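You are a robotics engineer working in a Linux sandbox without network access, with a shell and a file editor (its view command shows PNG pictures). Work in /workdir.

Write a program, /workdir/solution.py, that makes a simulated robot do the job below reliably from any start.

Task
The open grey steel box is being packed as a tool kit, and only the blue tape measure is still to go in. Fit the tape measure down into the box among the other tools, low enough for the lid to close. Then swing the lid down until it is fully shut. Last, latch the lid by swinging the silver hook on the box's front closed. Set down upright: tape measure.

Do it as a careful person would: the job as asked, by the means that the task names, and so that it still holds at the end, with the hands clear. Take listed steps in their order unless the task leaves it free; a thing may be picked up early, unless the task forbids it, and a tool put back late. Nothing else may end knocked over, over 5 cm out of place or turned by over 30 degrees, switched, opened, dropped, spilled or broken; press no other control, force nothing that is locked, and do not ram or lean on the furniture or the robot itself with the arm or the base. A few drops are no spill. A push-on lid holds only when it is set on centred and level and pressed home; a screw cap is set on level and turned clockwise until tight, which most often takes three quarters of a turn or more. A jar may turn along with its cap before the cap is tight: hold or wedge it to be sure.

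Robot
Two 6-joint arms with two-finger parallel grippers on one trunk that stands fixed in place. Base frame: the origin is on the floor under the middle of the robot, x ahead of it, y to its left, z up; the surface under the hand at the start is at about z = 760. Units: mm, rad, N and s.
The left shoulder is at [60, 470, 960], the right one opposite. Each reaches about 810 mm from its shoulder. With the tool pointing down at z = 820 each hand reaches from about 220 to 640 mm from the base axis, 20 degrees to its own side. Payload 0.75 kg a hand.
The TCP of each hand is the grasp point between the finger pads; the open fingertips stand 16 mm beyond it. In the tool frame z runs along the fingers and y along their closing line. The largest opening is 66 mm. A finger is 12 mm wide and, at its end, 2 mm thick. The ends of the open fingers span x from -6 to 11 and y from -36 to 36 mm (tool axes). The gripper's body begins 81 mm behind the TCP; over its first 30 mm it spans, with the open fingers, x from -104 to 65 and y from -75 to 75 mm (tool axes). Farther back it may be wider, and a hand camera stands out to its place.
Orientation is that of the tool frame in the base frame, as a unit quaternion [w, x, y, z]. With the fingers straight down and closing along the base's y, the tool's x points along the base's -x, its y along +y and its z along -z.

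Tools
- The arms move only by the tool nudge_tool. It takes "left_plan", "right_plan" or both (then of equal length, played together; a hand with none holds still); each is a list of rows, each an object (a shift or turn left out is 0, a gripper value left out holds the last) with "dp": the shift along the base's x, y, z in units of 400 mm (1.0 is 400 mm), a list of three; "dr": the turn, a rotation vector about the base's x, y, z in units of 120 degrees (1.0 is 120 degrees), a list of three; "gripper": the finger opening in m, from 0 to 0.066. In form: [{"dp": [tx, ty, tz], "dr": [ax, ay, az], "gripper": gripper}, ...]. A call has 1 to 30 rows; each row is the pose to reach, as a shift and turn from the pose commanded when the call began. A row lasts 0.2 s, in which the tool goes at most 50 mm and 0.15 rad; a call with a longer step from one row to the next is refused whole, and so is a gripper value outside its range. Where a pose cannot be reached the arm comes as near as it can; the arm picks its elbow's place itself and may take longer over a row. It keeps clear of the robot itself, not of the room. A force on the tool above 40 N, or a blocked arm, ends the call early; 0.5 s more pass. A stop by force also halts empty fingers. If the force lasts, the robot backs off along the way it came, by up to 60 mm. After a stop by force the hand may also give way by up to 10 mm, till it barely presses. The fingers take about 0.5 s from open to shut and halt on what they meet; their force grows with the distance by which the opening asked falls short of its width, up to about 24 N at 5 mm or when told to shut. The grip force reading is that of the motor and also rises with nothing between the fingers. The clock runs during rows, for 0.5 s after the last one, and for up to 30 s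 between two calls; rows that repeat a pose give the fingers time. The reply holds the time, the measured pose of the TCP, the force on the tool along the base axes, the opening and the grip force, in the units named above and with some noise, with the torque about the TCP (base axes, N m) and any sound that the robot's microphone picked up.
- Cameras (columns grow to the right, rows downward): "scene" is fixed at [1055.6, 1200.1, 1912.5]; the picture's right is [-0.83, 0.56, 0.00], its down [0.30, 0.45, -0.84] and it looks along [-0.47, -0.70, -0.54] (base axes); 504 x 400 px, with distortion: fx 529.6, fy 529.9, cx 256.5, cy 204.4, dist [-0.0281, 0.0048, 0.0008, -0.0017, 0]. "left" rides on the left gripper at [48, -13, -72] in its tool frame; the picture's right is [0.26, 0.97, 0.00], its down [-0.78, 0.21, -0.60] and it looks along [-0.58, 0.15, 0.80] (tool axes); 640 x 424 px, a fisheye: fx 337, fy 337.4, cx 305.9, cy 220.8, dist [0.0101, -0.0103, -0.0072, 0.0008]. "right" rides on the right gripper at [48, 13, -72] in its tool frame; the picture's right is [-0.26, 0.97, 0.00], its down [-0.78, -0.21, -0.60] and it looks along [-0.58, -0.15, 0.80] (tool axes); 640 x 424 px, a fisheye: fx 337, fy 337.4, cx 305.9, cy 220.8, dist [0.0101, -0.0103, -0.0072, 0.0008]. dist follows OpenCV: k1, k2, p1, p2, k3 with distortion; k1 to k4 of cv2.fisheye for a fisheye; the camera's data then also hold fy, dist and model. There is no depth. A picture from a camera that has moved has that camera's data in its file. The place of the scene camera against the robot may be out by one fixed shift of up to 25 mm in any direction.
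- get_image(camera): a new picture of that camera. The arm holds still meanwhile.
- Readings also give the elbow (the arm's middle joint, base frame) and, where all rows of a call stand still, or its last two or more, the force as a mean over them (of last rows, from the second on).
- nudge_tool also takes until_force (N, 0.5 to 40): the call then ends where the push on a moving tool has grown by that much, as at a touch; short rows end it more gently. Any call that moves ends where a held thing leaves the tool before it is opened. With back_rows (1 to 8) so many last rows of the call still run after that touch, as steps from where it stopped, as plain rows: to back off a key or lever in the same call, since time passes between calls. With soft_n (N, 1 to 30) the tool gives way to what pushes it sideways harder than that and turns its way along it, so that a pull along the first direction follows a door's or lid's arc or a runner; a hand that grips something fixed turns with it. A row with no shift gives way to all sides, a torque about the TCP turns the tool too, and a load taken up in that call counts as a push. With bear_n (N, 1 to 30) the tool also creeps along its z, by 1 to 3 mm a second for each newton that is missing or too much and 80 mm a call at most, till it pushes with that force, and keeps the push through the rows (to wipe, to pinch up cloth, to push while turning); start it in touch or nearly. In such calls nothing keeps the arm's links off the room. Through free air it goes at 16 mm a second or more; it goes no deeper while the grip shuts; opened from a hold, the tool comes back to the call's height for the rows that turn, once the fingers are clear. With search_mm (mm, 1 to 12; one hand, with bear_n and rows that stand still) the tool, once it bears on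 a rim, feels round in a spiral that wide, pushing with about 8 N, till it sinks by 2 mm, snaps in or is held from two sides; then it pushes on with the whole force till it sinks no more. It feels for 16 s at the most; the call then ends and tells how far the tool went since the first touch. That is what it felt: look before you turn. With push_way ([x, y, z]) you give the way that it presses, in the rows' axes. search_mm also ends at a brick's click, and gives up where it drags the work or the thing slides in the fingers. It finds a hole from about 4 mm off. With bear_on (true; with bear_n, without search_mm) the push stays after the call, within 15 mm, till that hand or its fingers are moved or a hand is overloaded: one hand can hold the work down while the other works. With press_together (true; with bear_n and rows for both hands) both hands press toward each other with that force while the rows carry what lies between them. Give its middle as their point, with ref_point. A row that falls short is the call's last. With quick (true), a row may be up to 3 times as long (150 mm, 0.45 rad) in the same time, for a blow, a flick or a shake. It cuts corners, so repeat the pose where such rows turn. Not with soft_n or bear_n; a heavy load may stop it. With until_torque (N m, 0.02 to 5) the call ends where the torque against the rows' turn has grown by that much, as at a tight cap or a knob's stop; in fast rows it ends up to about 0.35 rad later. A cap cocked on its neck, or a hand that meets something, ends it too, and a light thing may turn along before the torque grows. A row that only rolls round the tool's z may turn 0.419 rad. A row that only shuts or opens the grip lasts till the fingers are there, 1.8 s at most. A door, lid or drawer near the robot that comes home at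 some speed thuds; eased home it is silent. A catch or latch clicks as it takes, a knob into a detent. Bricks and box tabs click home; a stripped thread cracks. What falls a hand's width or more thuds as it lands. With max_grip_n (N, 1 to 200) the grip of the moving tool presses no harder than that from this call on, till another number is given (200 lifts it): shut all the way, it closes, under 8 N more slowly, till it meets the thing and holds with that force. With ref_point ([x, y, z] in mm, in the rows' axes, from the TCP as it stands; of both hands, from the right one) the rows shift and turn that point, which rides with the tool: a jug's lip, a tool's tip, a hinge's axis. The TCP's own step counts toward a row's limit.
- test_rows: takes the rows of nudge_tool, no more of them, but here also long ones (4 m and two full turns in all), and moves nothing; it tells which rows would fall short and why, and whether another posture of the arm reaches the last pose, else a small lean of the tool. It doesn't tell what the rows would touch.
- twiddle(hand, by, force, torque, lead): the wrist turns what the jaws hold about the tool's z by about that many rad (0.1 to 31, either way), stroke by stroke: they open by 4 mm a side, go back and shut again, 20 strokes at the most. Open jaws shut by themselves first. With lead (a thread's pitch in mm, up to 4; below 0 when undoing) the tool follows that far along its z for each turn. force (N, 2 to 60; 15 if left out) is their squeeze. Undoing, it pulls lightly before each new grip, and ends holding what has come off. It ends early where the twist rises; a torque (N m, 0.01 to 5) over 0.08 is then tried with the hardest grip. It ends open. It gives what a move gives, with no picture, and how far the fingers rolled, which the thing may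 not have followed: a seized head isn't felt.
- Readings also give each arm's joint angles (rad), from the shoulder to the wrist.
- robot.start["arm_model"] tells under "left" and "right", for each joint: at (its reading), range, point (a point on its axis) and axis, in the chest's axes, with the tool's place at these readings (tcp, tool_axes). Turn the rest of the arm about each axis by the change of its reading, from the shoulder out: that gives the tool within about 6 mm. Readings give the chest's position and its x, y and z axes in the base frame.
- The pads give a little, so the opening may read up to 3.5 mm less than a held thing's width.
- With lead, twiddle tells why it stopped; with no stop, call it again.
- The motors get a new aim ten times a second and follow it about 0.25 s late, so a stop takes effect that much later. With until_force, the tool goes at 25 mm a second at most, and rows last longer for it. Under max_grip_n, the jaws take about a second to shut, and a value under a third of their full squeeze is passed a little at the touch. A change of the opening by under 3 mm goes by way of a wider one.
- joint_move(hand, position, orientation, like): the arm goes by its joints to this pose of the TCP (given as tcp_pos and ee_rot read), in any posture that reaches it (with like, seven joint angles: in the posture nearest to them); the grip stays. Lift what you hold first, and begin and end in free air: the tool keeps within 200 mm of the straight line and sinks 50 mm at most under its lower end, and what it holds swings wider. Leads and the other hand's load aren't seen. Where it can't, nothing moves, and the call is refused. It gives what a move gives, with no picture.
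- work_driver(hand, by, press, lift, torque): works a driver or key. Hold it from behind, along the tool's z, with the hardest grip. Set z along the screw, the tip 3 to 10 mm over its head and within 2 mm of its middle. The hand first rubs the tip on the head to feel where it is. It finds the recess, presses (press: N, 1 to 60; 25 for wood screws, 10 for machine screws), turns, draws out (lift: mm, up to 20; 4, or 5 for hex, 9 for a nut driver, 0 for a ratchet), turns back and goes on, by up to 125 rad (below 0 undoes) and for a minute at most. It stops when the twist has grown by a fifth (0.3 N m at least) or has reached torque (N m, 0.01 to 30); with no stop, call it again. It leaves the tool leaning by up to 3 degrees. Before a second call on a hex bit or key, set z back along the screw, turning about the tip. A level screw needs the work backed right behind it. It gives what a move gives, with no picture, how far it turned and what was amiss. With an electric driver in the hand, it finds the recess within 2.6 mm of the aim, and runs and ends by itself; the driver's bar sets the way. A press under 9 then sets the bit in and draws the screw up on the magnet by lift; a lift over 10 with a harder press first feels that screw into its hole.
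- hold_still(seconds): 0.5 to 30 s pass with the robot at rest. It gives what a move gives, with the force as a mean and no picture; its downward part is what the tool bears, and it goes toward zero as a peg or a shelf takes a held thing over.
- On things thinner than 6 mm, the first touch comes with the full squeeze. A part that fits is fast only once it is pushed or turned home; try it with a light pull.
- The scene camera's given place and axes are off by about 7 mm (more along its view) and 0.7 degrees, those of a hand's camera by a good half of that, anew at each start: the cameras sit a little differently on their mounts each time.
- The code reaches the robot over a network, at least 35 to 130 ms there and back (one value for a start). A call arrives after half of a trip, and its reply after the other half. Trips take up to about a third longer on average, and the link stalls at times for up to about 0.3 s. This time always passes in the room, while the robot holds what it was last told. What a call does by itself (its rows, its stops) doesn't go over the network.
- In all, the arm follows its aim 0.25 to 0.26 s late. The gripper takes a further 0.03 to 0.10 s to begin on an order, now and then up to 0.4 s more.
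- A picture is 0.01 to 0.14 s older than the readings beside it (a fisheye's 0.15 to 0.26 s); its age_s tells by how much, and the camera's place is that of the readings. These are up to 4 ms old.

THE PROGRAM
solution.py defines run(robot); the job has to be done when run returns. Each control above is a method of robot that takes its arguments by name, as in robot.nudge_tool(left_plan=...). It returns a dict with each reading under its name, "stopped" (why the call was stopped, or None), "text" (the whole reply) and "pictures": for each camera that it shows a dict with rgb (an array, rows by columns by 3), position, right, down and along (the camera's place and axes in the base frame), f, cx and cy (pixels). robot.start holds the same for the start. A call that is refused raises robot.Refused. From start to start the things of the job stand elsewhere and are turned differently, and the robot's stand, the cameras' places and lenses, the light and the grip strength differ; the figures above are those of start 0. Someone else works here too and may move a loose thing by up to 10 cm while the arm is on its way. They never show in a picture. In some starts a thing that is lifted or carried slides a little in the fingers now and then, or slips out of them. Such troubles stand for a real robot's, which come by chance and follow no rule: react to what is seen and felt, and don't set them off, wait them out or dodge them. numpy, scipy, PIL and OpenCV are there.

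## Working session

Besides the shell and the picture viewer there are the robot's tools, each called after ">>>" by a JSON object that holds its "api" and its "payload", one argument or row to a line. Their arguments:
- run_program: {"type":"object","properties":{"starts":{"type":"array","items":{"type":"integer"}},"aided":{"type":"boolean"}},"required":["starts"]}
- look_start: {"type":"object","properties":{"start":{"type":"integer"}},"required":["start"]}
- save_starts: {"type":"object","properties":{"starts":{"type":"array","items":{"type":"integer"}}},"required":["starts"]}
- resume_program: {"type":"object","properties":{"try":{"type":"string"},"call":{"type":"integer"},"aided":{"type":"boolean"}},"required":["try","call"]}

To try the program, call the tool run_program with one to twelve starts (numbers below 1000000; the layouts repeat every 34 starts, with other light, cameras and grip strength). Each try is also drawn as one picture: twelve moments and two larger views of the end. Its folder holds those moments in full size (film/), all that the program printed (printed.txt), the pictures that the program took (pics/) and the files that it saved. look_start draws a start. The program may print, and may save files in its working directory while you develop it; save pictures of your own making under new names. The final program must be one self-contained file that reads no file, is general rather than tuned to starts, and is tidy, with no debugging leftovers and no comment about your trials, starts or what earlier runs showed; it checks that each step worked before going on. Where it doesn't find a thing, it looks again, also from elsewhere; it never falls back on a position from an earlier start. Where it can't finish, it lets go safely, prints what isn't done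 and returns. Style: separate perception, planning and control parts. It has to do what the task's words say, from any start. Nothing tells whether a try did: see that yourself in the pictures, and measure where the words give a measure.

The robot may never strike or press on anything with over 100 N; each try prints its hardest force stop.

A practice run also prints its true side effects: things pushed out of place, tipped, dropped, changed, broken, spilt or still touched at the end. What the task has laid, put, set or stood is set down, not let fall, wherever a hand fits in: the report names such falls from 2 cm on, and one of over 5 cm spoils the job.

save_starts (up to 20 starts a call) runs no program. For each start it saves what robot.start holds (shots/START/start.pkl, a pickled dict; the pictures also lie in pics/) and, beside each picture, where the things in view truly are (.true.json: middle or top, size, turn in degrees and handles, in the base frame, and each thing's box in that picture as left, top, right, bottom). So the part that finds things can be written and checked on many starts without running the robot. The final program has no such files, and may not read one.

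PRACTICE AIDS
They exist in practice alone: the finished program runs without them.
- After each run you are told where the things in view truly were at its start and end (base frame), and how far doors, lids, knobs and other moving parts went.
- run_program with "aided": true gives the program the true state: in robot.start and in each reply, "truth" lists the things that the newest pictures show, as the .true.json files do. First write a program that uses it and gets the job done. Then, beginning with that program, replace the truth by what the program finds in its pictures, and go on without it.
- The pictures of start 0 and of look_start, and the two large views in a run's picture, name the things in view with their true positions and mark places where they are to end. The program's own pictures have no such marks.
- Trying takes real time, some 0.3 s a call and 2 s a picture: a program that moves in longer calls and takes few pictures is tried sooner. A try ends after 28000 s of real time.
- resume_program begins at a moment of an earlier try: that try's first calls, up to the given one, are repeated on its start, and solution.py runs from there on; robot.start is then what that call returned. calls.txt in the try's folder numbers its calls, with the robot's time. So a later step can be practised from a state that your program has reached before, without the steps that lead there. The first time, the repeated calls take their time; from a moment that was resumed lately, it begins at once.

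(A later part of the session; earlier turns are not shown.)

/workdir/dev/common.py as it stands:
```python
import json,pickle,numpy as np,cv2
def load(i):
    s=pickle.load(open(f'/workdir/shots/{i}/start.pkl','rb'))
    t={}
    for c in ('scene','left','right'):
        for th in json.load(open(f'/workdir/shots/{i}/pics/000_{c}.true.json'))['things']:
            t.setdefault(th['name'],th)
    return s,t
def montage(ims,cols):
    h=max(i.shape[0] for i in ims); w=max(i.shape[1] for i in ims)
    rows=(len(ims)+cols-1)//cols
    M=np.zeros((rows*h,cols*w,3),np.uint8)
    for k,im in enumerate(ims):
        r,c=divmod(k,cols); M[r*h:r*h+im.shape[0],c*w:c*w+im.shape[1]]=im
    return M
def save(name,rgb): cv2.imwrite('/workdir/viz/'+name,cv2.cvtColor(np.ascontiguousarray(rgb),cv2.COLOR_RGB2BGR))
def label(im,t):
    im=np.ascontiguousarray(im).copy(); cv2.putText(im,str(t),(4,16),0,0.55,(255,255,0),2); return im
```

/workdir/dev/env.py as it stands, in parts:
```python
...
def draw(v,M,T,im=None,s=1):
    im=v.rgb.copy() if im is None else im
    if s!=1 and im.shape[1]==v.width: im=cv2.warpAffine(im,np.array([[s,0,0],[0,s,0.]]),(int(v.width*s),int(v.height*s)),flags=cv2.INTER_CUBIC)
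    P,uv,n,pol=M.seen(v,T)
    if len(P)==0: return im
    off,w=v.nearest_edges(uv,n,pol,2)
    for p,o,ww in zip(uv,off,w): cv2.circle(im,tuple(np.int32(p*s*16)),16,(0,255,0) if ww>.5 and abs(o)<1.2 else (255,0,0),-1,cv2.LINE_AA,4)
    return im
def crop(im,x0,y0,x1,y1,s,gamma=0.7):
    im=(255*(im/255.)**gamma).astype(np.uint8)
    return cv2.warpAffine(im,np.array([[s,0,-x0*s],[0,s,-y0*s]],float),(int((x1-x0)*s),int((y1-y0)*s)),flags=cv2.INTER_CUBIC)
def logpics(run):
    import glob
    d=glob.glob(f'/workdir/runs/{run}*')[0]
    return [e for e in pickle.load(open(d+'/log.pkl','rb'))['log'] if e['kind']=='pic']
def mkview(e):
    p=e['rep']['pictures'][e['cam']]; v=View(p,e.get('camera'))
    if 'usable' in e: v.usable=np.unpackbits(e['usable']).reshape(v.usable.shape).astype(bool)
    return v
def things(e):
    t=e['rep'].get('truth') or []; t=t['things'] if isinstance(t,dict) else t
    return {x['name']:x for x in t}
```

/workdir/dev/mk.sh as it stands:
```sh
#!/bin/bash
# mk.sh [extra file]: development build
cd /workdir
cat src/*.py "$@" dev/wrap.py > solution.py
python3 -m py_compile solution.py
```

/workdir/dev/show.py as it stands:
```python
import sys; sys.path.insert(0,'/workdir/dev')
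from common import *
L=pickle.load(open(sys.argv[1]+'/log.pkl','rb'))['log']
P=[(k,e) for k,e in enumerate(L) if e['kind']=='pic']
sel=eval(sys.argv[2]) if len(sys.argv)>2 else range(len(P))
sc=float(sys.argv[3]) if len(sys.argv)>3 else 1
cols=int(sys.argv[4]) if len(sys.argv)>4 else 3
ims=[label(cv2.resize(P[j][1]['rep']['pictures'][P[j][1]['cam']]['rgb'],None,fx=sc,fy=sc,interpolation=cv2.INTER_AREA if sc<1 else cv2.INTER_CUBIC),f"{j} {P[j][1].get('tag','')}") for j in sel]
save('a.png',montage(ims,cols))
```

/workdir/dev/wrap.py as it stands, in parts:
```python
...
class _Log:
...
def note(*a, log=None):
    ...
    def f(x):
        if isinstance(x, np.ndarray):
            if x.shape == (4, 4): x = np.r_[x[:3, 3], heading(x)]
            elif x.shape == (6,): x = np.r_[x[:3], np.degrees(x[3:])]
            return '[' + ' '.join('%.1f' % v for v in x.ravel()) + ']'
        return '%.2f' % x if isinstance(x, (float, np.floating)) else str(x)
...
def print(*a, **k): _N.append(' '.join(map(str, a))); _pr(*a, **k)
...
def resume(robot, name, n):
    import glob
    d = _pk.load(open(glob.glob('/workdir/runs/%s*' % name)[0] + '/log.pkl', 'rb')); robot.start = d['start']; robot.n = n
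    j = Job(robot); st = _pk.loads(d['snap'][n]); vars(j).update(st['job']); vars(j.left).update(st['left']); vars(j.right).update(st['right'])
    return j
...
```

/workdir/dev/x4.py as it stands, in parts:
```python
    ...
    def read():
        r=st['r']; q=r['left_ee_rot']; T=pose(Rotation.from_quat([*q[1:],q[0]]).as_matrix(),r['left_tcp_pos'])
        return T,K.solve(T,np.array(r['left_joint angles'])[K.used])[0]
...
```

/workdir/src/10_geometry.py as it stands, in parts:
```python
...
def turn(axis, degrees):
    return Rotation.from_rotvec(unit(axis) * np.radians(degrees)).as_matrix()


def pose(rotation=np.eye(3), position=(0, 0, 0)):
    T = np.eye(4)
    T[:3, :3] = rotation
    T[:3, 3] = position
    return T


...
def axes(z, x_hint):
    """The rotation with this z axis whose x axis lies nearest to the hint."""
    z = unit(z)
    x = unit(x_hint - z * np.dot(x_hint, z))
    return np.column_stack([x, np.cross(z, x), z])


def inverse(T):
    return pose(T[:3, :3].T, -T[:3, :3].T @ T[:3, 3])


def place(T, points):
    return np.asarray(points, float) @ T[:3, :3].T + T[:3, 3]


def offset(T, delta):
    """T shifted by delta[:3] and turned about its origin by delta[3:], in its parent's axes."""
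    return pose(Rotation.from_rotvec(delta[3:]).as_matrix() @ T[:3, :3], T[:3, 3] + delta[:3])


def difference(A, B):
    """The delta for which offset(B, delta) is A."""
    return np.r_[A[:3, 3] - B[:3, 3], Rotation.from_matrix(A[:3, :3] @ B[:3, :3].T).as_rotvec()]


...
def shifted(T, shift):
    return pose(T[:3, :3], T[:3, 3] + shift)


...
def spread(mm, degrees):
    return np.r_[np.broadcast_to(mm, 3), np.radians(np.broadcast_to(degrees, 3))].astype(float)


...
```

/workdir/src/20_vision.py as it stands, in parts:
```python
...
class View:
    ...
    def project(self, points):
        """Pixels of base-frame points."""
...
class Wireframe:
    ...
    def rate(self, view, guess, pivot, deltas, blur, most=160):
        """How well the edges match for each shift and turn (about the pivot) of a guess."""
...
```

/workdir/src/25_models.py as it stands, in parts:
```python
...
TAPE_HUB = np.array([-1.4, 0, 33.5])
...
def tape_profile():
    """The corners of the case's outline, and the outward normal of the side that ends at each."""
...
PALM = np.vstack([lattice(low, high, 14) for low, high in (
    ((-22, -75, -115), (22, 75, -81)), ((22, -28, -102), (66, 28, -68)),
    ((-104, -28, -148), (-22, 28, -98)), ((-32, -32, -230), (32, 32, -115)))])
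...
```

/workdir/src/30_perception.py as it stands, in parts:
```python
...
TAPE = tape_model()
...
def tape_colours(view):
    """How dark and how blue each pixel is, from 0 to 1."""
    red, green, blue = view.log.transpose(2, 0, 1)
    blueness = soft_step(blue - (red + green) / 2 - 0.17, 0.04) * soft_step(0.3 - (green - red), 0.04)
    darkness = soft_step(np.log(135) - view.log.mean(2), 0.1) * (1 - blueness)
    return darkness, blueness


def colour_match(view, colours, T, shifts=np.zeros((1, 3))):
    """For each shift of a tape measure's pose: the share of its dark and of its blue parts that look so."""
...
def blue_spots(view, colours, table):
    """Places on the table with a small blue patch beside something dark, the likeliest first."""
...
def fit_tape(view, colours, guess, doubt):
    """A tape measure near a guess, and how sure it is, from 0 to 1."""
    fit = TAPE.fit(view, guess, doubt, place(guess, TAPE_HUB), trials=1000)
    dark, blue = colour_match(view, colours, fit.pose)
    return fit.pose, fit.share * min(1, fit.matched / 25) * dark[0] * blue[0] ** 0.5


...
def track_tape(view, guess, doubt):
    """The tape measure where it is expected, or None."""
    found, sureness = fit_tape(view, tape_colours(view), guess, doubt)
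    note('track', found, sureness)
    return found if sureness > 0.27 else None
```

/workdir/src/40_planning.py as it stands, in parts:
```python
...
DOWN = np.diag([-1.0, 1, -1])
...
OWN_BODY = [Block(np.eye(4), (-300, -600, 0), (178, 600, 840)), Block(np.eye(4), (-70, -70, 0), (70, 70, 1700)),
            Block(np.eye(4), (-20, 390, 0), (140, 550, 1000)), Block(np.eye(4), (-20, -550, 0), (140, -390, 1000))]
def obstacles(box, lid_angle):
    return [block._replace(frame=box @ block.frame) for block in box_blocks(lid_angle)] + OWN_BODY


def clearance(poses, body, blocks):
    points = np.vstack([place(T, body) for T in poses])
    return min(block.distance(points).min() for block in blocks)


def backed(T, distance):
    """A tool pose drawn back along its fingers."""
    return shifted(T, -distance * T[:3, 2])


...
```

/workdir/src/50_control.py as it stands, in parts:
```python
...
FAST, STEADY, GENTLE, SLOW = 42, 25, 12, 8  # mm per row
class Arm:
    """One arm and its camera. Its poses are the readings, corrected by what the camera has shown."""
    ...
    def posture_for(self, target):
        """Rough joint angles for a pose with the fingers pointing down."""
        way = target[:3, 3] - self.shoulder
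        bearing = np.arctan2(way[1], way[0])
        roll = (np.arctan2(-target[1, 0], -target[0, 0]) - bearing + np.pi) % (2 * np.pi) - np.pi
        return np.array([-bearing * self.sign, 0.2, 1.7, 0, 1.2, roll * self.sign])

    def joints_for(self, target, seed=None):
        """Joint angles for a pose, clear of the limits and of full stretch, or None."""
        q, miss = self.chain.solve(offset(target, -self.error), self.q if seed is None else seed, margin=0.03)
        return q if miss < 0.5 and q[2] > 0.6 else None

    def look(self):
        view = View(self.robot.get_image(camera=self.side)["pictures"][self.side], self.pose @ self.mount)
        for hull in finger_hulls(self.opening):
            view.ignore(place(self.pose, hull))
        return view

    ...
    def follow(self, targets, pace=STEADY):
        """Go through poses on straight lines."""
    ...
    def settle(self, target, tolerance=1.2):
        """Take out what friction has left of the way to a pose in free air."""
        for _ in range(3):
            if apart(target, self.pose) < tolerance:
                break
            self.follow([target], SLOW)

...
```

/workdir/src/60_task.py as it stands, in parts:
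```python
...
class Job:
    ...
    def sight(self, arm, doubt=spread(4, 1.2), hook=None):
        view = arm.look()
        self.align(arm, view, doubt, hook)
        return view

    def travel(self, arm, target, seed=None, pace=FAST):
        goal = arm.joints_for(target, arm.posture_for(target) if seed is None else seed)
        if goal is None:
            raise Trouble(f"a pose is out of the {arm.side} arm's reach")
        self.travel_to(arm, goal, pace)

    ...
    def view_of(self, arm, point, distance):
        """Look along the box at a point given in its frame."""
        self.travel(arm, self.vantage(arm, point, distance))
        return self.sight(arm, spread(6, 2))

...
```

View /workdir/viz/a.png

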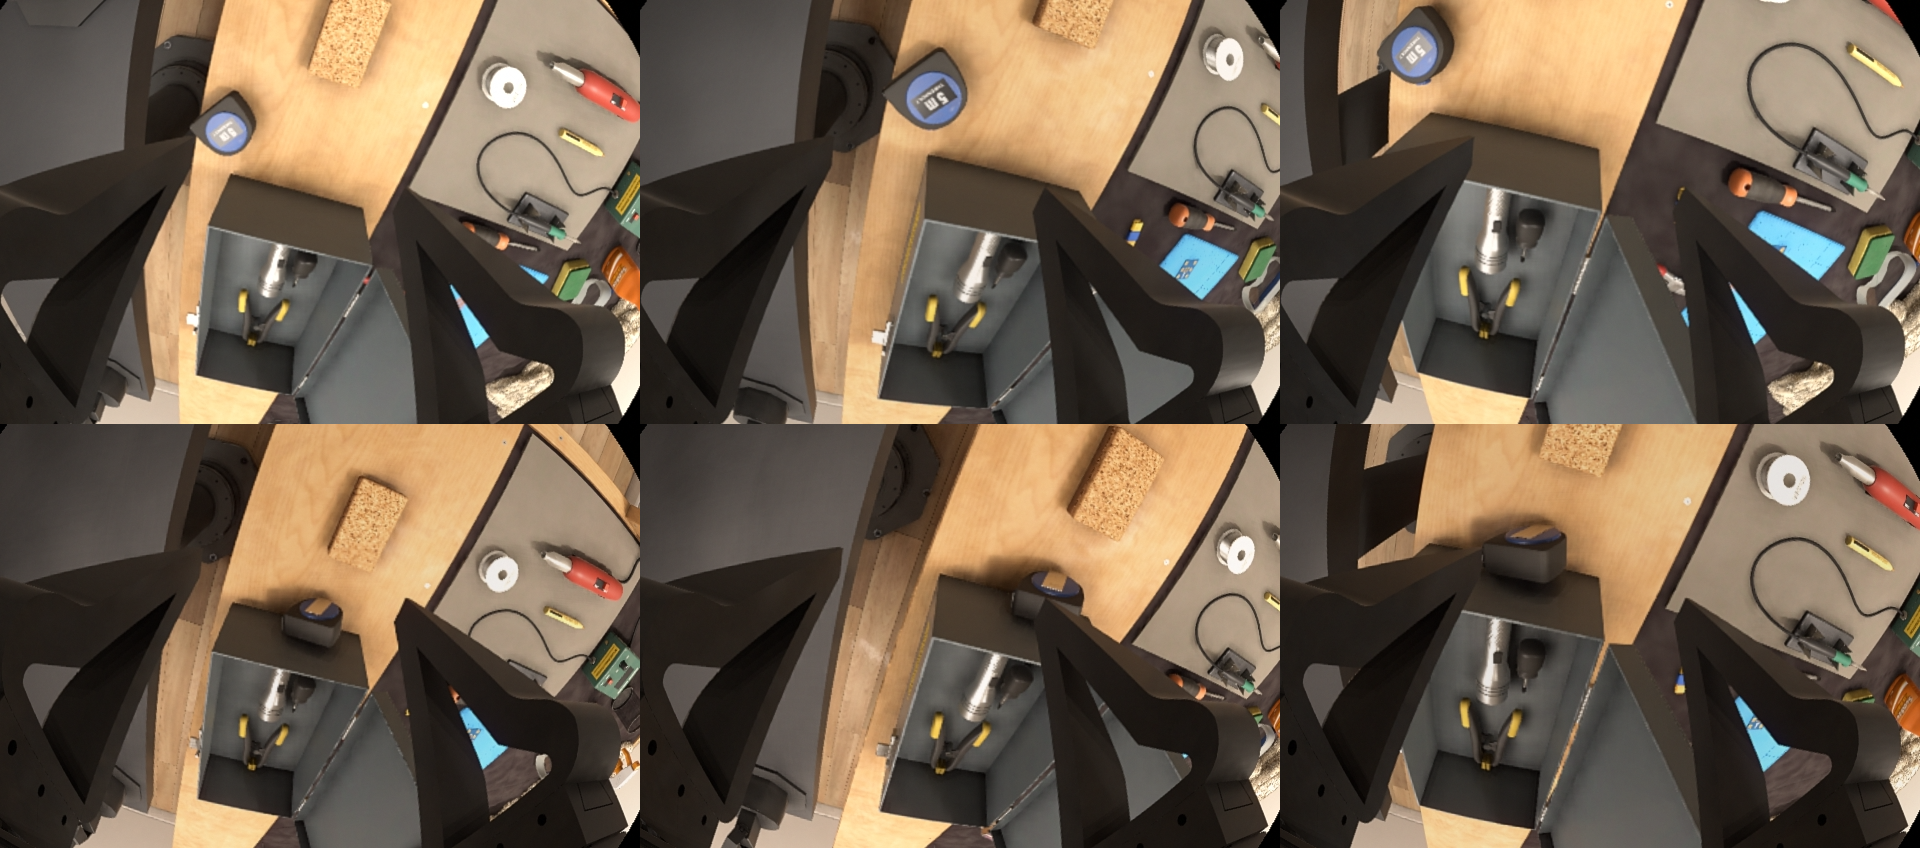

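```bash
cd /workdir/dev; cat > t26.py <<'E'
from env import *
ims=[]
for r in ('017_start28','019_start52','019_start60'):
    P=[e for e in logpics(r) if e['cam']=='left'][-5:]
    print(r,things(P[0]).get('tape measure'), things(P[0]).get('sanding block'))
    row=[]
    for e in P:
        v=mkview(e); t=things(e).get('tape measure') or t
        c=v.project(np.array(t['centre'])); row.append(crop(v.rgb,c[0]-62,c[1]-62,c[0]+62,c[1]+62,3,0.6)[:370,:370])
    ims.append(np.hstack(row))
save('a.png',np.vstack(ims))
E
python3 t26.py
```

```text
017_start28 {'name': 'tape measure', 'centre': [314.0, 425.0, 776.0], 'size': [72.0, 32.0, 67.0], 'yaw': 79.0, 'tilt': 90, 'foot_top_z': [760.0, 792.0]} {'name': 'sanding block', 'centre': [425.0, 483.0, 775.0], 'size': [110.0, 62.0, 30.0], 'yaw': -37.0, 'tilt': 0, 'foot_top_z': [760.0, 790.0]}
019_start52 {'name': 'tape measure', 'centre': [293.0, 259.0, 776.0], 'size': [72.0, 32.0, 67.0], 'yaw': -129.0, 'tilt': 90, 'foot_top_z': [760.0, 792.0]} {'name': 'sanding block', 'centre': [400.0, 410.0, 775.0], 'size': [110.0, 62.0, 30.0], 'yaw': -90.0, 'tilt': 0, 'foot_top_z': [760.0, 790.0]}
019_start60 {'name': 'tape measure', 'centre': [390.0, 117.0, 795.0], 'size': [72.0, 32.0, 67.0], 'yaw': -162.0, 'tilt': 156, 'foot_top_z': [749.0, 840.0]} {'name': 'sanding block', 'centre': [400.0, 260.0, 775.0], 'size': [110.0, 62.0, 30.0], 'yaw': -90.0, 'tilt': 0, 'foot_top_z': [760.0, 790.0]}
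```

View /workdir/viz/a.png

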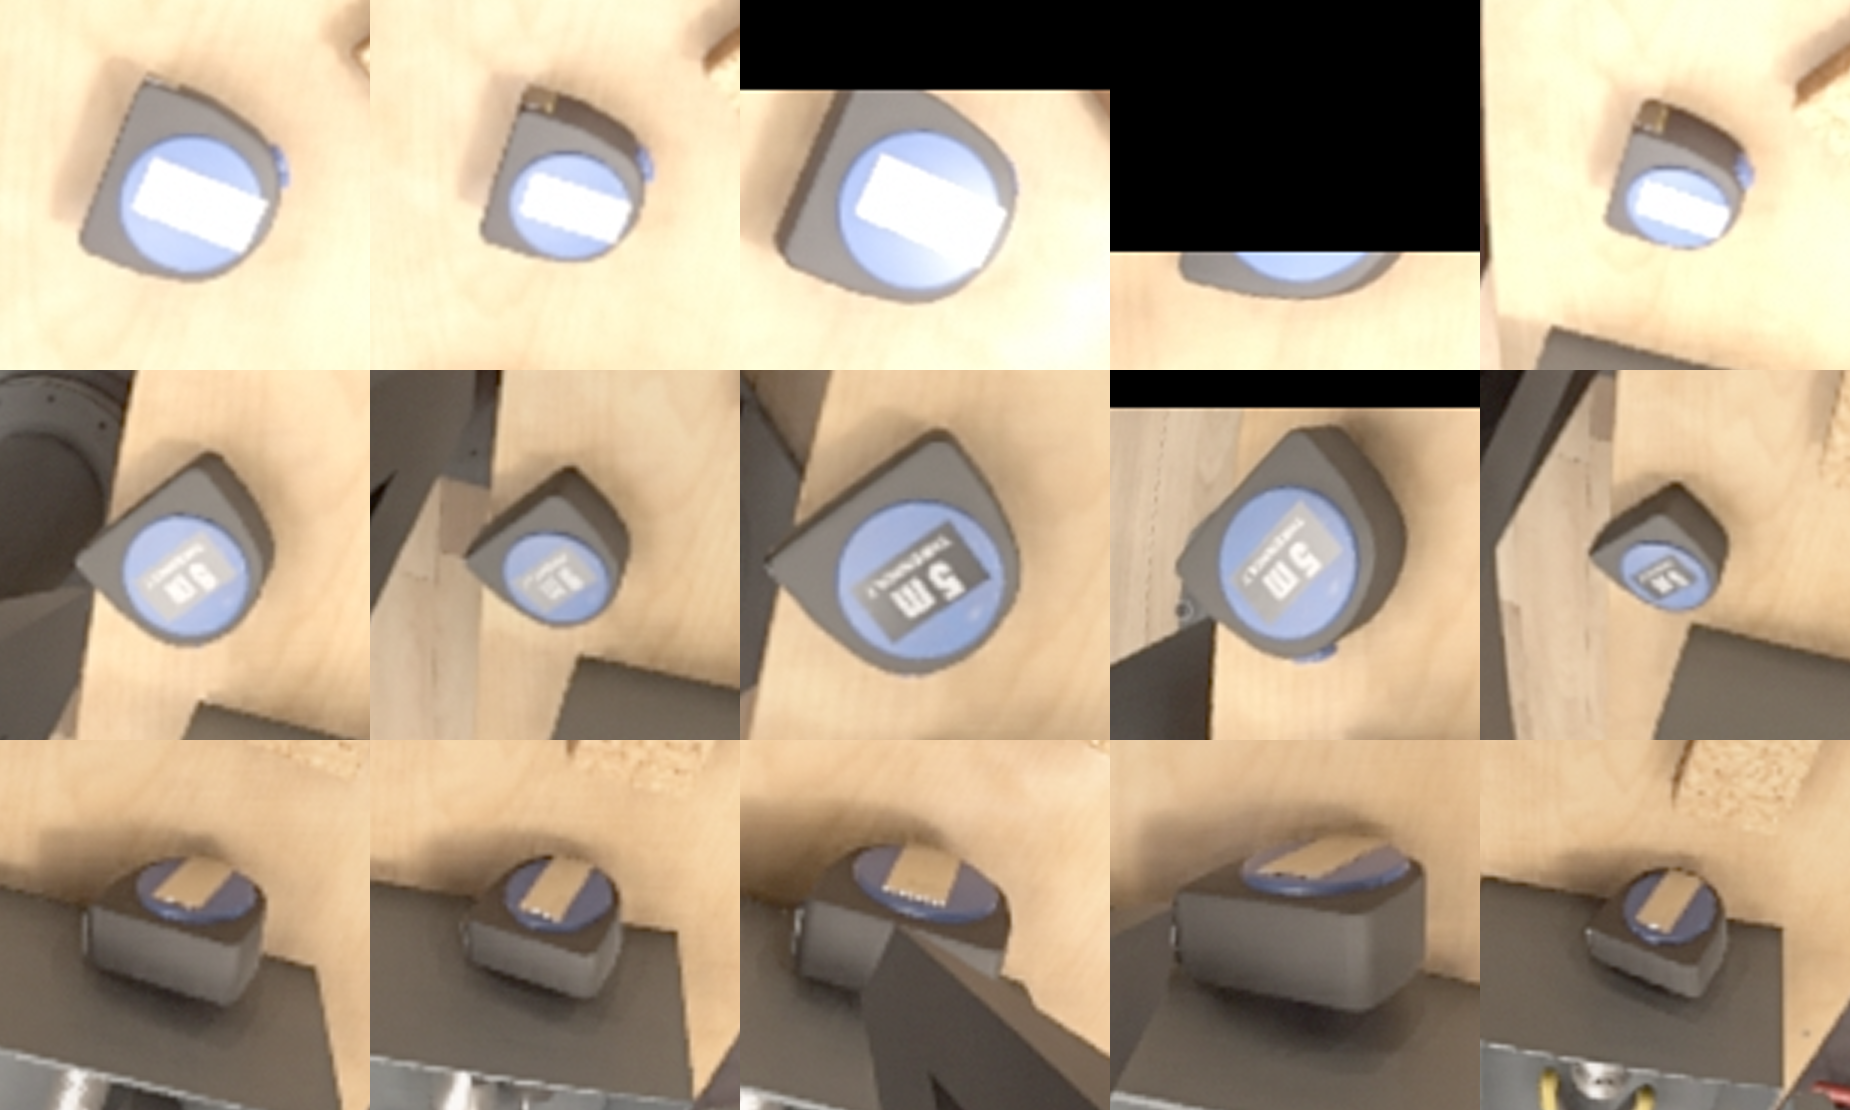

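```bash
cd /workdir/dev; cat > t27.py <<'E'
from env import *
TAPE_HULL=np.array([c+15*s for c in tape_profile()[0] for s in (Y,-Y)])
def resting(rotation, point, level):
    hub = (*point[:2], level - ((TAPE_HULL - TAPE_HUB) @ rotation[2]).min())
    return pose(rotation, hub - rotation @ TAPE_HUB)
ATT=[turn(Z,yaw)@turn(X,tilt)@turn(Y,spin) for tilt,step in ((0,15),(30,20),(-30,20),(60,30),(-60,30),(90,360),(-90,360)) for yaw in range(0,360,step) for spin in range(0,360,15 if step==360 else 30)]
def find_any(view, table, nspots=6):
    colours = tape_colours(view)
    steps = np.arange(-36, 37, 4)
    grid = np.array([(x, y, 0, 0, 0, 0) for x in steps for y in steps], float)
    guesses = []
    for spot in blue_spots(view, colours, table)[:nspots]:
        for R in ATT:
            guess = resting(R,spot,table)
            dark, blue = colour_match(view, colours, guess, grid[:, :3])
            merit = dark * blue * (10 + np.maximum(TAPE.rate(view, guess, spot, grid, 2, most=80), 0))
            guesses.append((merit.max(), offset(guess, grid[merit.argmax()])))
    guesses.sort(key=lambda entry: -entry[0])
    fits = [fit_tape(view, colours, guess, spread((4, 4, 2), 7)) for _, guess in guesses[:12]]
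    return fits
if __name__=='__main__':
  ims=[]
  for r in ('017_start28','019_start52','019_start60'):
    P=[e for e in logpics(r) if e['cam']=='left'][-5:]
    row=[]
    for e in P:
        v=mkview(e); t=things(e).get('tape measure') or t; t0=time.time()
        F=find_any(v,e['box'][2,3],1); 
        if not F: row.append(np.zeros((370,370,3),np.uint8)); continue
        T,s=max(F,key=lambda f:f[1])
        print(r,'%.1fs'%(time.time()-t0),place(T,(0,0,33.5))-t['centre'],T[2,:3],np.round([f[1] for f in F],2))
        c=v.project(np.array(t['centre'])); im=draw(v,TAPE,T,s=3); row.append(crop(im,3*c[0]-186,3*c[1]-186,3*c[0]+186,3*c[1]+186,1,0.6)[:370,:370])
    ims.append(np.hstack(row))
  save('a.png',np.vstack(ims))
E
python3 t27.py
```

```text
017_start28 21.3s [ 2.11 -0.49  2.63] [ 0.02  1.   -0.08] [0.36 0.25 0.3  0.28 0.22 0.2  0.17 0.15 0.16 0.16 0.16 0.21]
017_start28 18.4s [6.68 2.26 0.18] [ 0.07  1.   -0.05] [0.44 0.56 0.48 0.45 0.36 0.31 0.28 0.22 0.2  0.19 0.2  0.21]
017_start28 15.5s [-2.49 -7.88 -2.03] [-0.03 -1.    0.02] [0.23 0.2  0.18 0.21 0.17 0.23 0.21 0.16 0.15 0.19 0.15 0.15]
017_start28 13.5s [ 6.1  -3.51 -4.06] [-0.03  1.    0.  ] [0.1  0.   0.19 0.09 0.09 0.07 0.11 0.06 0.06 0.12 0.13 0.24]
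017_start28 14.3s [ 285.99 -190.49    9.46] [0.01 0.88 0.48] [0.02 0.03 0.08 0.17 0.09 0.06 0.05 0.13 0.1  0.03 0.09 0.02]
019_start52 14.1s [ 3.43 -1.79  0.11] [-0.09 -1.   -0.02] [0.58 0.59 0.42 0.43 0.35 0.32 0.39 0.41 0.33 0.24 0.36 0.24]
019_start52 13.8s [ 2.71 -0.71 -0.07] [-0.07 -1.   -0.04] [0.65 0.66 0.43 0.45 0.44 0.38 0.28 0.42 0.31 0.4  0.38 0.31]
019_start52 13.5s [-1.94 -4.35  0.74] [-0.02 -1.   -0.05] [0.52 0.16 0.42 0.41 0.28 0.22 0.17 0.35 0.21 0.36 0.4  0.25]
019_start52 13.5s [ 3.31 -0.01 -0.8 ] [-0.05 -1.    0.02] [0.6  0.57 0.42 0.43 0.33 0.36 0.34 0.27 0.27 0.2  0.18 0.16]
019_start52 13.8s [345.52 -78.52  13.53] [0.01 0.88 0.48] [0.16 0.25 0.06 0.14 0.15 0.16 0.12 0.12 0.18 0.12 0.07 0.14]
019_start60 13.8s [-11.35  21.56  13.73] [0.75 0.51 0.42] [0.18 0.17 0.16 0.06 0.06 0.08 0.   0.06 0.12 0.07 0.1  0.  ]
019_start60 13.1s [188.73 -41.17  10.91] [0.86 0.   0.5 ] [0.11 0.15 0.1  0.13 0.11 0.23 0.1  0.19 0.2  0.15 0.18 0.18]
019_start60 13.3s [-9.47 18.93 10.95] [ 0.86 -0.14  0.49] [0.04 0.1  0.14 0.09 0.06 0.16 0.04 0.02 0.02 0.08 0.16 0.07]
019_start60 14.2s [ 7.85  6.04 -2.34] [-0.46 -0.01 -0.89] [0.12 0.14 0.07 0.01 0.07 0.06 0.04 0.   0.16 0.   0.03 0.14]
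019_start60 13.5s [245.09 -63.1   -5.15] [0.05 0.87 0.5 ] [0.1  0.08 0.12 0.16 0.13 0.1  0.16 0.1  0.06 0.11 0.14 0.18]
```

View /workdir/viz/a.png

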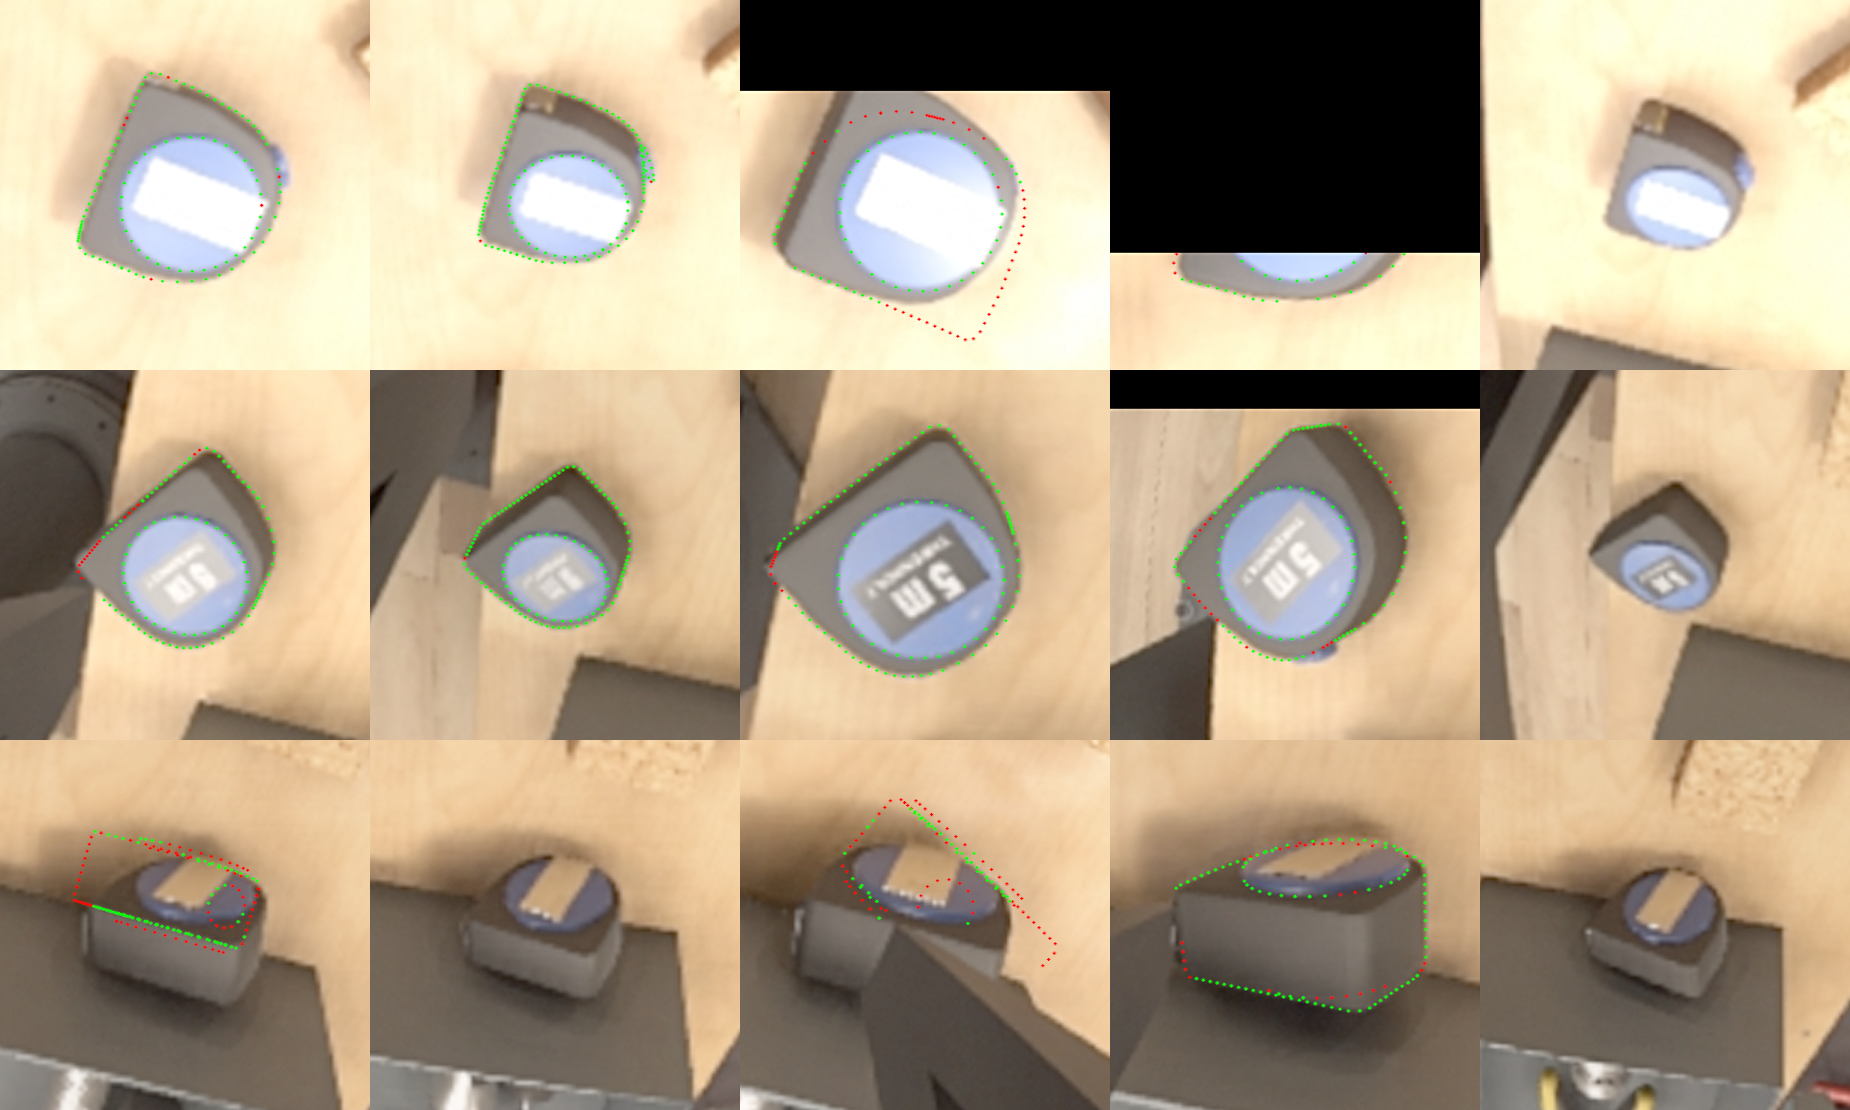

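```bash
cd /workdir/dev; cat > t28.py <<'E'
from env import *
s,_=load(0)[:2] if isinstance(load(0),tuple) else (load(0),0)
class R: start=s
arm=Arm(R,'left'); print(arm.chain.limits.T, arm.shoulder)
for p in ((290,260),(300,420),(390,150),(480,250),(450,400)):
  for lean in (30,45,60):
    out=''
    for b in range(0,360,30):
        c=''
        for flip in (0,180):
            # b: bearing toward which the fingers point
            T=pose(turn(Z,b)@turn(Y,-lean)@turn(Z,flip)@DOWN,(*p,790))
            ok=all(arm.joints_for(U,arm.posture_for(U)) is not None for U in (T,backed(T,90)))
            cl=clearance([T,backed(T,90)],PALM,OWN_BODY)>5
            c+=('x' if cl else 'b') if ok else '.'
        out+=' %d:%s'%(b,c)
    print(p,lean,out)
E
python3 t28.py
```

```text
[[-3.05 -1.82  0.03 -3.05 -1.83 -3.05]
 [ 3.05  1.22  3.11  3.05  2.2   3.05]] [ 59.8 469.8 960.1]
(290, 260) 30  0:xb 30:xb 60:xx 90:xx 120:xx 150:.x 180:xx 210:xx 240:xx 270:xx 300:xx 330:x.
(290, 260) 45  0:bb 30:bb 60:xb 90:xx 120:xx 150:.x 180:xx 210:xx 240:xx 270:xx 300:.b 330:b.
(290, 260) 60  0:.b 30:bb 60:bb 90:xx 120:xx 150:.x 180:xx 210:xx 240:xx 270:.x 300:.b 330:..
(300, 420) 30  0:bb 30:xb 60:xx 90:xx 120:xx 150:xx 180:.x 210:xx 240:xx 270:xx 300:xx 330:xb
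(300, 420) 45  0:.. 30:bb 60:xx 90:xx 120:xx 150:xx 180:.x 210:xx 240:xx 270:xx 300:xx 330:.b
(300, 420) 60  0:.. 30:.b 60:bb 90:xx 120:xx 150:.x 180:.x 210:xx 240:xx 270:xx 300:.b 330:.b
(390, 150) 30  0:xx 30:xx 60:xx 90:xx 120:.. 150:.. 180:xx 210:xx 240:xx 270:xx 300:xx 330:xx
(390, 150) 45  0:xx 30:xx 60:xx 90:.. 120:.. 150:.. 180:.. 210:xx 240:xx 270:xx 300:xx 330:xx
(390, 150) 60  0:xb 30:xb 60:xx 90:.. 120:.. 150:.. 180:.. 210:xx 240:xx 270:xx 300:xx 330:xb
(480, 250) 30  0:xx 30:xx 60:xx 90:xx 120:.. 150:.. 180:.. 210:xx 240:xx 270:xx 300:xx 330:xx
(480, 250) 45  0:xx 30:xx 60:xx 90:.. 120:.. 150:.. 180:.. 210:.. 240:xx 270:xx 300:xx 330:x.
(480, 250) 60  0:xx 30:xx 60:xx 90:.. 120:.. 150:.. 180:.. 210:.. 240:xx 270:xx 300:xx 330:x.
(450, 400) 30  0:xx 30:xx 60:xx 90:xx 120:xx 150:xx 180:xx 210:xx 240:xx 270:xx 300:xx 330:xx
(450, 400) 45  0:x. 30:xx 60:xx 90:xx 120:xx 150:.. 180:.. 210:xx 240:xx 270:xx 300:xx 330:xx
(450, 400) 60  0:.. 30:xx 60:xx 90:xx 120:.. 150:.. 180:.. 210:.. 240:xx 270:xx 300:xx 330:.x
```

```bash
cd /workdir/dev; cat > e7.py <<'E'

TAPE_HULL=np.array([c+15*s for c in tape_profile()[0] for s in (Y,-Y)])
def resting(rotation, point, level):
    hub = (*point[:2], level - ((TAPE_HULL - TAPE_HUB) @ rotation[2]).min())
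    return pose(rotation, hub - rotation @ TAPE_HUB)
ATT=[turn(X,tilt)@turn(Y,spin) for tilt in (90,-90) for spin in range(0,360,15)]
def find_any(view, table, nspots=3):
    colours = tape_colours(view)
    steps = np.arange(-36, 37, 4)
    grid = np.array([(x, y, 0, 0, 0, 0) for x in steps for y in steps], float)
    guesses = []
    for spot in blue_spots(view, colours, table)[:nspots]:
        for R in ATT:
            guess = resting(R,spot,table)
            dark, blue = colour_match(view, colours, guess, grid[:, :3])
            merit = dark * blue * (10 + np.maximum(TAPE.rate(view, guess, spot, grid, 2, most=80), 0))
            guesses.append((merit.max(), offset(guess, grid[merit.argmax()])))
    guesses.sort(key=lambda entry: -entry[0])
    return max([fit_tape(view, colours, guess, spread((4, 4, 2), (1,1,7))) for _, guess in guesses[:6]],key=lambda f:f[1])
def tt():
    t = _L.truth or []; t = t['things'] if isinstance(t, dict) else t; t = {x['name']: x for x in t}.get('tape measure')
    return t and (t['centre'],t['yaw'],t['tilt'])
def run(robot):
    job=resume(robot,'019_start52',34); arm=job.left
    v=job.view_of(arm,(-80,280,30),300)
    tape,s=find_any(v,job.box[2,3]); note('found',tape,s,tape[:3,2],tt())
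    side=np.sign(tape[2,1])
    best=None
    for lean in (30,25,20):
      for flip in (0,180):
        R=turn(X,-side*(90-lean))@turn(Z,90+flip)@DOWN
        lead=max((np.array([x,0,16.]) for x in (-3,8)),key=lambda p:-(R@p)[2])
        grip=pose(R,np.array([0.3,-4*side,44])-R@lead)
        T=tape@grip
        ok=all(arm.joints_for(U,arm.posture_for(U)) is not None for U in (T,backed(T,90)))
        c=clearance([T,backed(T,90)],PALM,obstacles(job.box,job.lid))
        note(lean,flip,ok,c,(R@X)[2],T[:3,2])
        if ok and c>8 and best is None: best=grip
    grip=best
    job.travel(arm,backed(tape@grip,100))
    for so in (42,42):
        v=job.sight(arm); f=track_tape(v,tape,spread((6,6,2),(1,1,5)))
        if f is not None: tape=f
        arm.settle(backed(tape@grip,so))
    arm.follow([tape@grip],SLOW); note('at',difference(arm.pose,tape@grip))
    arm.look(); note(tt())
    arm.grip(0); note('opening',arm.opening); arm.look(); note(tt())
    arm.held=inverse(arm.pose)@tape
    arm.follow([shifted(arm.pose,30*Z)],SLOW); arm.look(); note('lifted',arm.opening,tt())
    up=pose(axes(Z,tape[:3,0]),arm.pose[:3,3]+(40,20,0)); 
    T=pose(up[:3,:3]@grip[:3,:3],up[:3,3]+35*Z)
    mid=offset(arm.pose,0.6*difference(T,arm.pose))
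    arm.follow([mid],GENTLE); arm.look(); note('turned',arm.opening,tt())
    robot.hold_still(seconds=5); arm.look(); note('later',arm.opening,tt())
E
./mk.sh dev/e7.py
```

```text
(no output)
```

>>> {"api": "resume_program", "payload": {
  "try": "019_start52",
  "call": 34,
  "aided": true
}}

```text
start 52: the program ran to its end; ended at 110 s after 20 calls; force stops 0; side effects: tape measure tipped; tape measure was dropped, not set down; tape measure was let fall 6 cm into its place; picture: runs/020_start52/film.png
truly, at the start (base frame, mm): tape measure middle [289.0, 285.0, 793.0], turned -170.0 degrees; safe box top [412.0, -9.0, 764.0], turned -89.0 degrees; battery box lid middle [560.0, -4.0, 980.0], turned to 105.0 degrees (shut 0.0, open 105.0); battery box hook middle [304.0, -37.0, 857.0], turned to 70.0 degrees (shut 0.0, open 70.0); sanding block middle [400.0, 410.0, 775.0], turned -90.0 degrees
truly, at the end (base frame, mm): tape measure middle [279.0, 300.0, 776.0], turned 150.0 degrees; safe box top [412.0, -9.0, 764.0], turned -89.0 degrees; battery box lid middle [560.0, -4.0, 980.0], turned to 105.0 degrees (shut 0.0, open 105.0); battery box hook middle [304.0, -37.0, 857.0], turned to 70.0 degrees (shut 0.0, open 70.0); sanding block middle [400.0, 410.0, 775.0], turned -90.0 degrees; torch middle [410.0, 81.0, 786.0], turned -89.0 degrees; solder reel middle [605.0, 435.0, 779.0], turned -90.0 degrees; stubby screwdriver middle [454.0, 47.0, 780.0], turned -89.0 degrees; steel battery box middle [412.0, -9.0, 821.0], turned -89.0 degrees; plug adapter middle [631.0, 147.0, 764.0], turned -75.0 degrees; iron's cord middle [758.0, 353.0, 772.0]
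truly, parts that move: battery box lid turns from 0 (shut) to 105 (open) degrees: 105 at the start, 105 to 105 on the way, 105 at the end; battery box hook turns from 0 (shut) to 70 (open) degrees: 70 at the start, 70 to 70 on the way, 70 at the end
```

```bash
cd /workdir; cat runs/020_start52/notes.txt; python3 dev/show.py runs/020_start52 "[-7,-6,-5,-4,-3,-2]" 0.9 3
```

```text
36: sight 0.78 279 [406.3 -12.7 762.4 0.8] [0.0 0.0 0.0 1.7 -1.3 -2.9]
36: found [270.9 287.6 777.2 166.6] 0.45 [0.2 1.0 -0.0] ([282.0, 322.0, 776.0], 168.0, 90)
36: 30 0 True 44.56 0.87 [-0.1 -0.5 -0.9]
36: 30 180 True 44.61 -0.87 [-0.1 -0.5 -0.9]
36: 25 0 True 44.64 0.91 [-0.1 -0.4 -0.9]
36: 25 180 True 44.71 -0.91 [-0.1 -0.4 -0.9]
36: 20 0 True 44.76 0.94 [-0.1 -0.3 -0.9]
36: 20 180 True 44.78 -0.94 [-0.1 -0.3 -0.9]
38: sight 0.87 100 [410.5 -13.1 761.4 0.8] [0.0 0.0 0.0 1.3 -0.6 -4.6]
38: track [276.0 289.4 777.0 166.1] 0.46
42: sight 0.81 49 [409.5 -13.0 761.0 0.8] [0.0 -0.0 0.0 1.2 -0.8 -5.6]
42: track [277.0 290.3 777.6 165.5] 0.44
45: at [1.5 2.8 0.3 0.4 0.3 0.5]
46: ([282.0, 322.0, 776.0], 168.0, 90)
47: opening 0.00
48: ([279.0, 300.0, 776.0], 150.0, 90)
50: lifted 0.00 ([279.0, 300.0, 776.0], 150.0, 90)
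52: turned 0.00 ([279.0, 300.0, 776.0], 150.0, 90)
54: later 0.00 ([279.0, 300.0, 776.0], 150.0, 90)
```

View /workdir/viz/a.png

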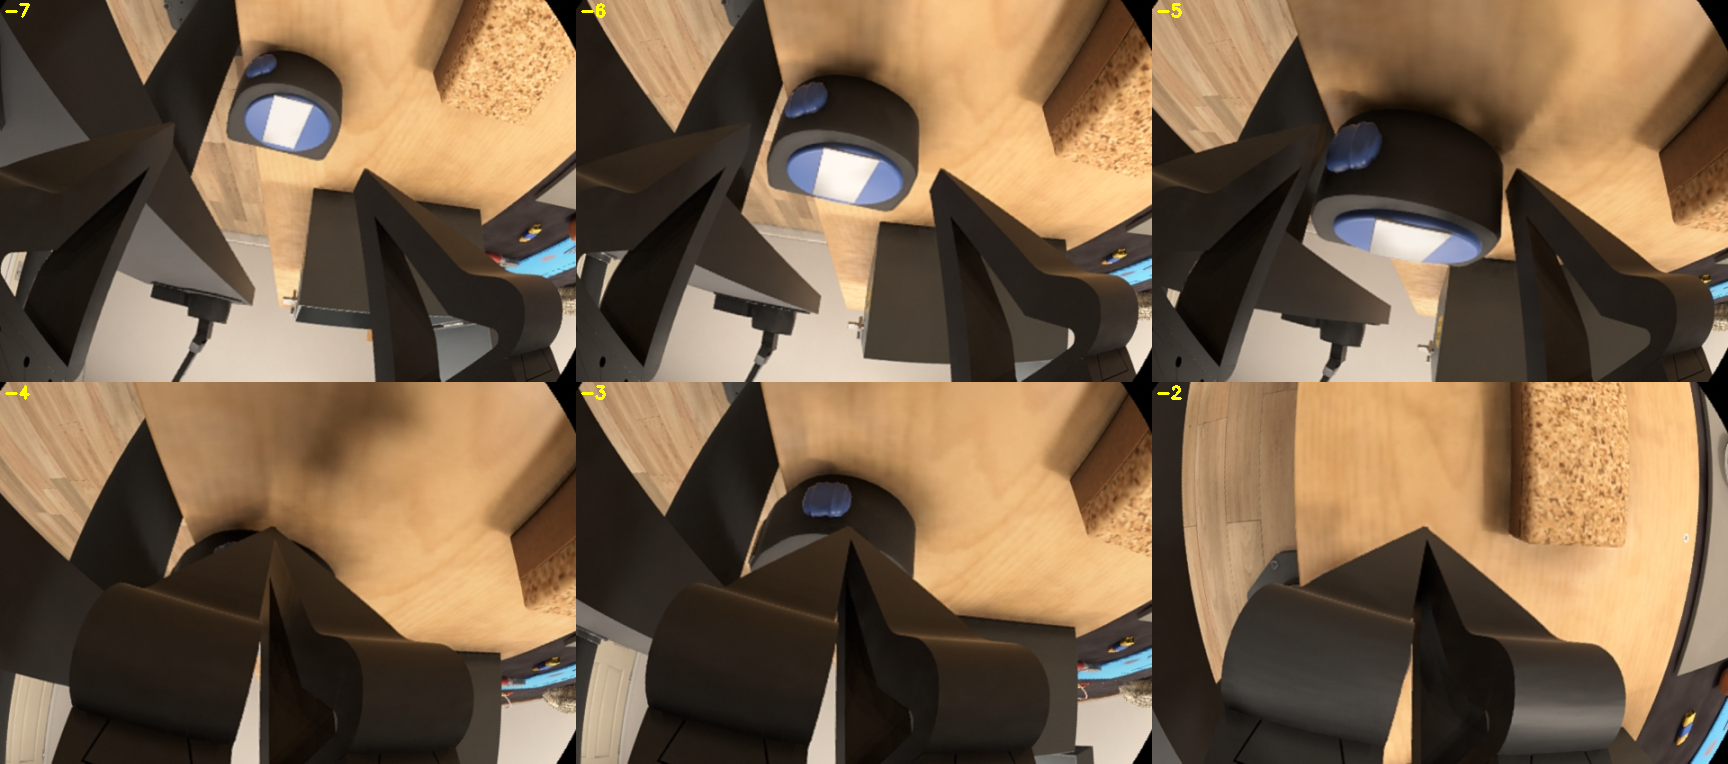

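```bash
cd /workdir/dev; python3 - <<'E'
s=open('e7.py').read()
s=s.replace("""    arm.look(); note(tt())
    arm.grip(0);""","""    arm.look(); note(tt())
    arm.follow([shifted(tape@grip,-10*tape[:3,2])],3); note('pushed',difference(arm.pose,tape@grip)); arm.look(); note(tt())
    arm.grip(0);""")
s=s.replace("(-80,280,30)","(-110,330,30)")
open('e7.py','w').write(s)
E
./mk.sh dev/e7.py
```

```text
(no output)
```

>>> {"api": "resume_program", "payload": {
  "try": "019_start52",
  "call": 34,
  "aided": true
}}

```text
start 52: the program ran to its end; ended at 113 s after 22 calls; force stops 0; side effects: tape measure is still touched; picture: runs/021_start52/film.png
truly, at the start (base frame, mm): tape measure middle [289.0, 285.0, 793.0], turned -170.0 degrees; safe box top [412.0, -9.0, 764.0], turned -89.0 degrees; battery box lid middle [560.0, -4.0, 980.0], turned to 105.0 degrees (shut 0.0, open 105.0); battery box hook middle [304.0, -37.0, 857.0], turned to 70.0 degrees (shut 0.0, open 70.0); sanding block middle [400.0, 410.0, 775.0], turned -90.0 degrees
truly, at the end (base frame, mm): tape measure middle [307.0, 337.0, 813.0], turned 167.0 degrees; safe box top [412.0, -9.0, 764.0], turned -89.0 degrees; battery box lid middle [560.0, -4.0, 980.0], turned to 105.0 degrees (shut 0.0, open 105.0); battery box hook middle [304.0, -37.0, 857.0], turned to 70.0 degrees (shut 0.0, open 70.0); sanding block middle [400.0, 410.0, 775.0], turned -90.0 degrees; torch middle [410.0, 81.0, 786.0], turned -89.0 degrees; solder reel middle [605.0, 435.0, 779.0], turned -90.0 degrees; stubby screwdriver middle [454.0, 47.0, 780.0], turned -89.0 degrees; steel battery box middle [412.0, -9.0, 821.0], turned -89.0 degrees; plug adapter middle [631.0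, 147.0, 764.0], turned -75.0 degrees
truly, parts that move: battery box lid turns from 0 (shut) to 105 (open) degrees: 105 at the start, 105 to 105 on the way, 105 at the end; battery box hook turns from 0 (shut) to 70 (open) degrees: 70 at the start, 70 to 70 on the way, 70 at the end
```

```bash
cd /workdir; grep -v 'True\|False' runs/021_start52/notes.txt; python3 dev/show.py runs/021_start52 "[-6,-5,-4,-3,-2,-1]" 0.9 3
```

```text
36: sight 0.80 302 [405.8 -12.9 762.3 0.8] [0.0 0.0 0.0 1.9 -1.2 -2.8]
36: found [270.7 287.0 776.7 166.5] 0.44 [0.2 1.0 0.0] ([282.0, 322.0, 776.0], 168.0, 90)
38: sight 0.89 99 [410.3 -13.4 761.5 0.8] [0.0 0.0 0.0 1.3 -0.5 -4.7]
38: track [276.1 289.2 776.8 166.2] 0.43
42: sight 0.78 46 [407.3 -13.3 761.1 0.8] [0.0 0.0 0.0 1.2 -0.8 -5.9]
42: track [275.6 290.1 777.7 165.0] 0.40
45: at [1.9 1.8 0.9 0.5 -0.1 0.2]
46: ([281.0, 322.0, 776.0], 167.0, 90)
47: pushed [-1.9 -8.8 -0.6 0.3 0.1 -0.2]
48: ([277.0, 316.0, 776.0], 166.0, 90)
49: opening 65.00
50: ([277.0, 316.0, 776.0], 166.0, 90)
52: lifted 65.00 ([275.0, 316.0, 802.0], 165.0, 90)
54: turned 65.00 ([306.0, 337.0, 814.0], 166.0, 36)
56: later 65.00 ([307.0, 337.0, 813.0], 167.0, 32)
```

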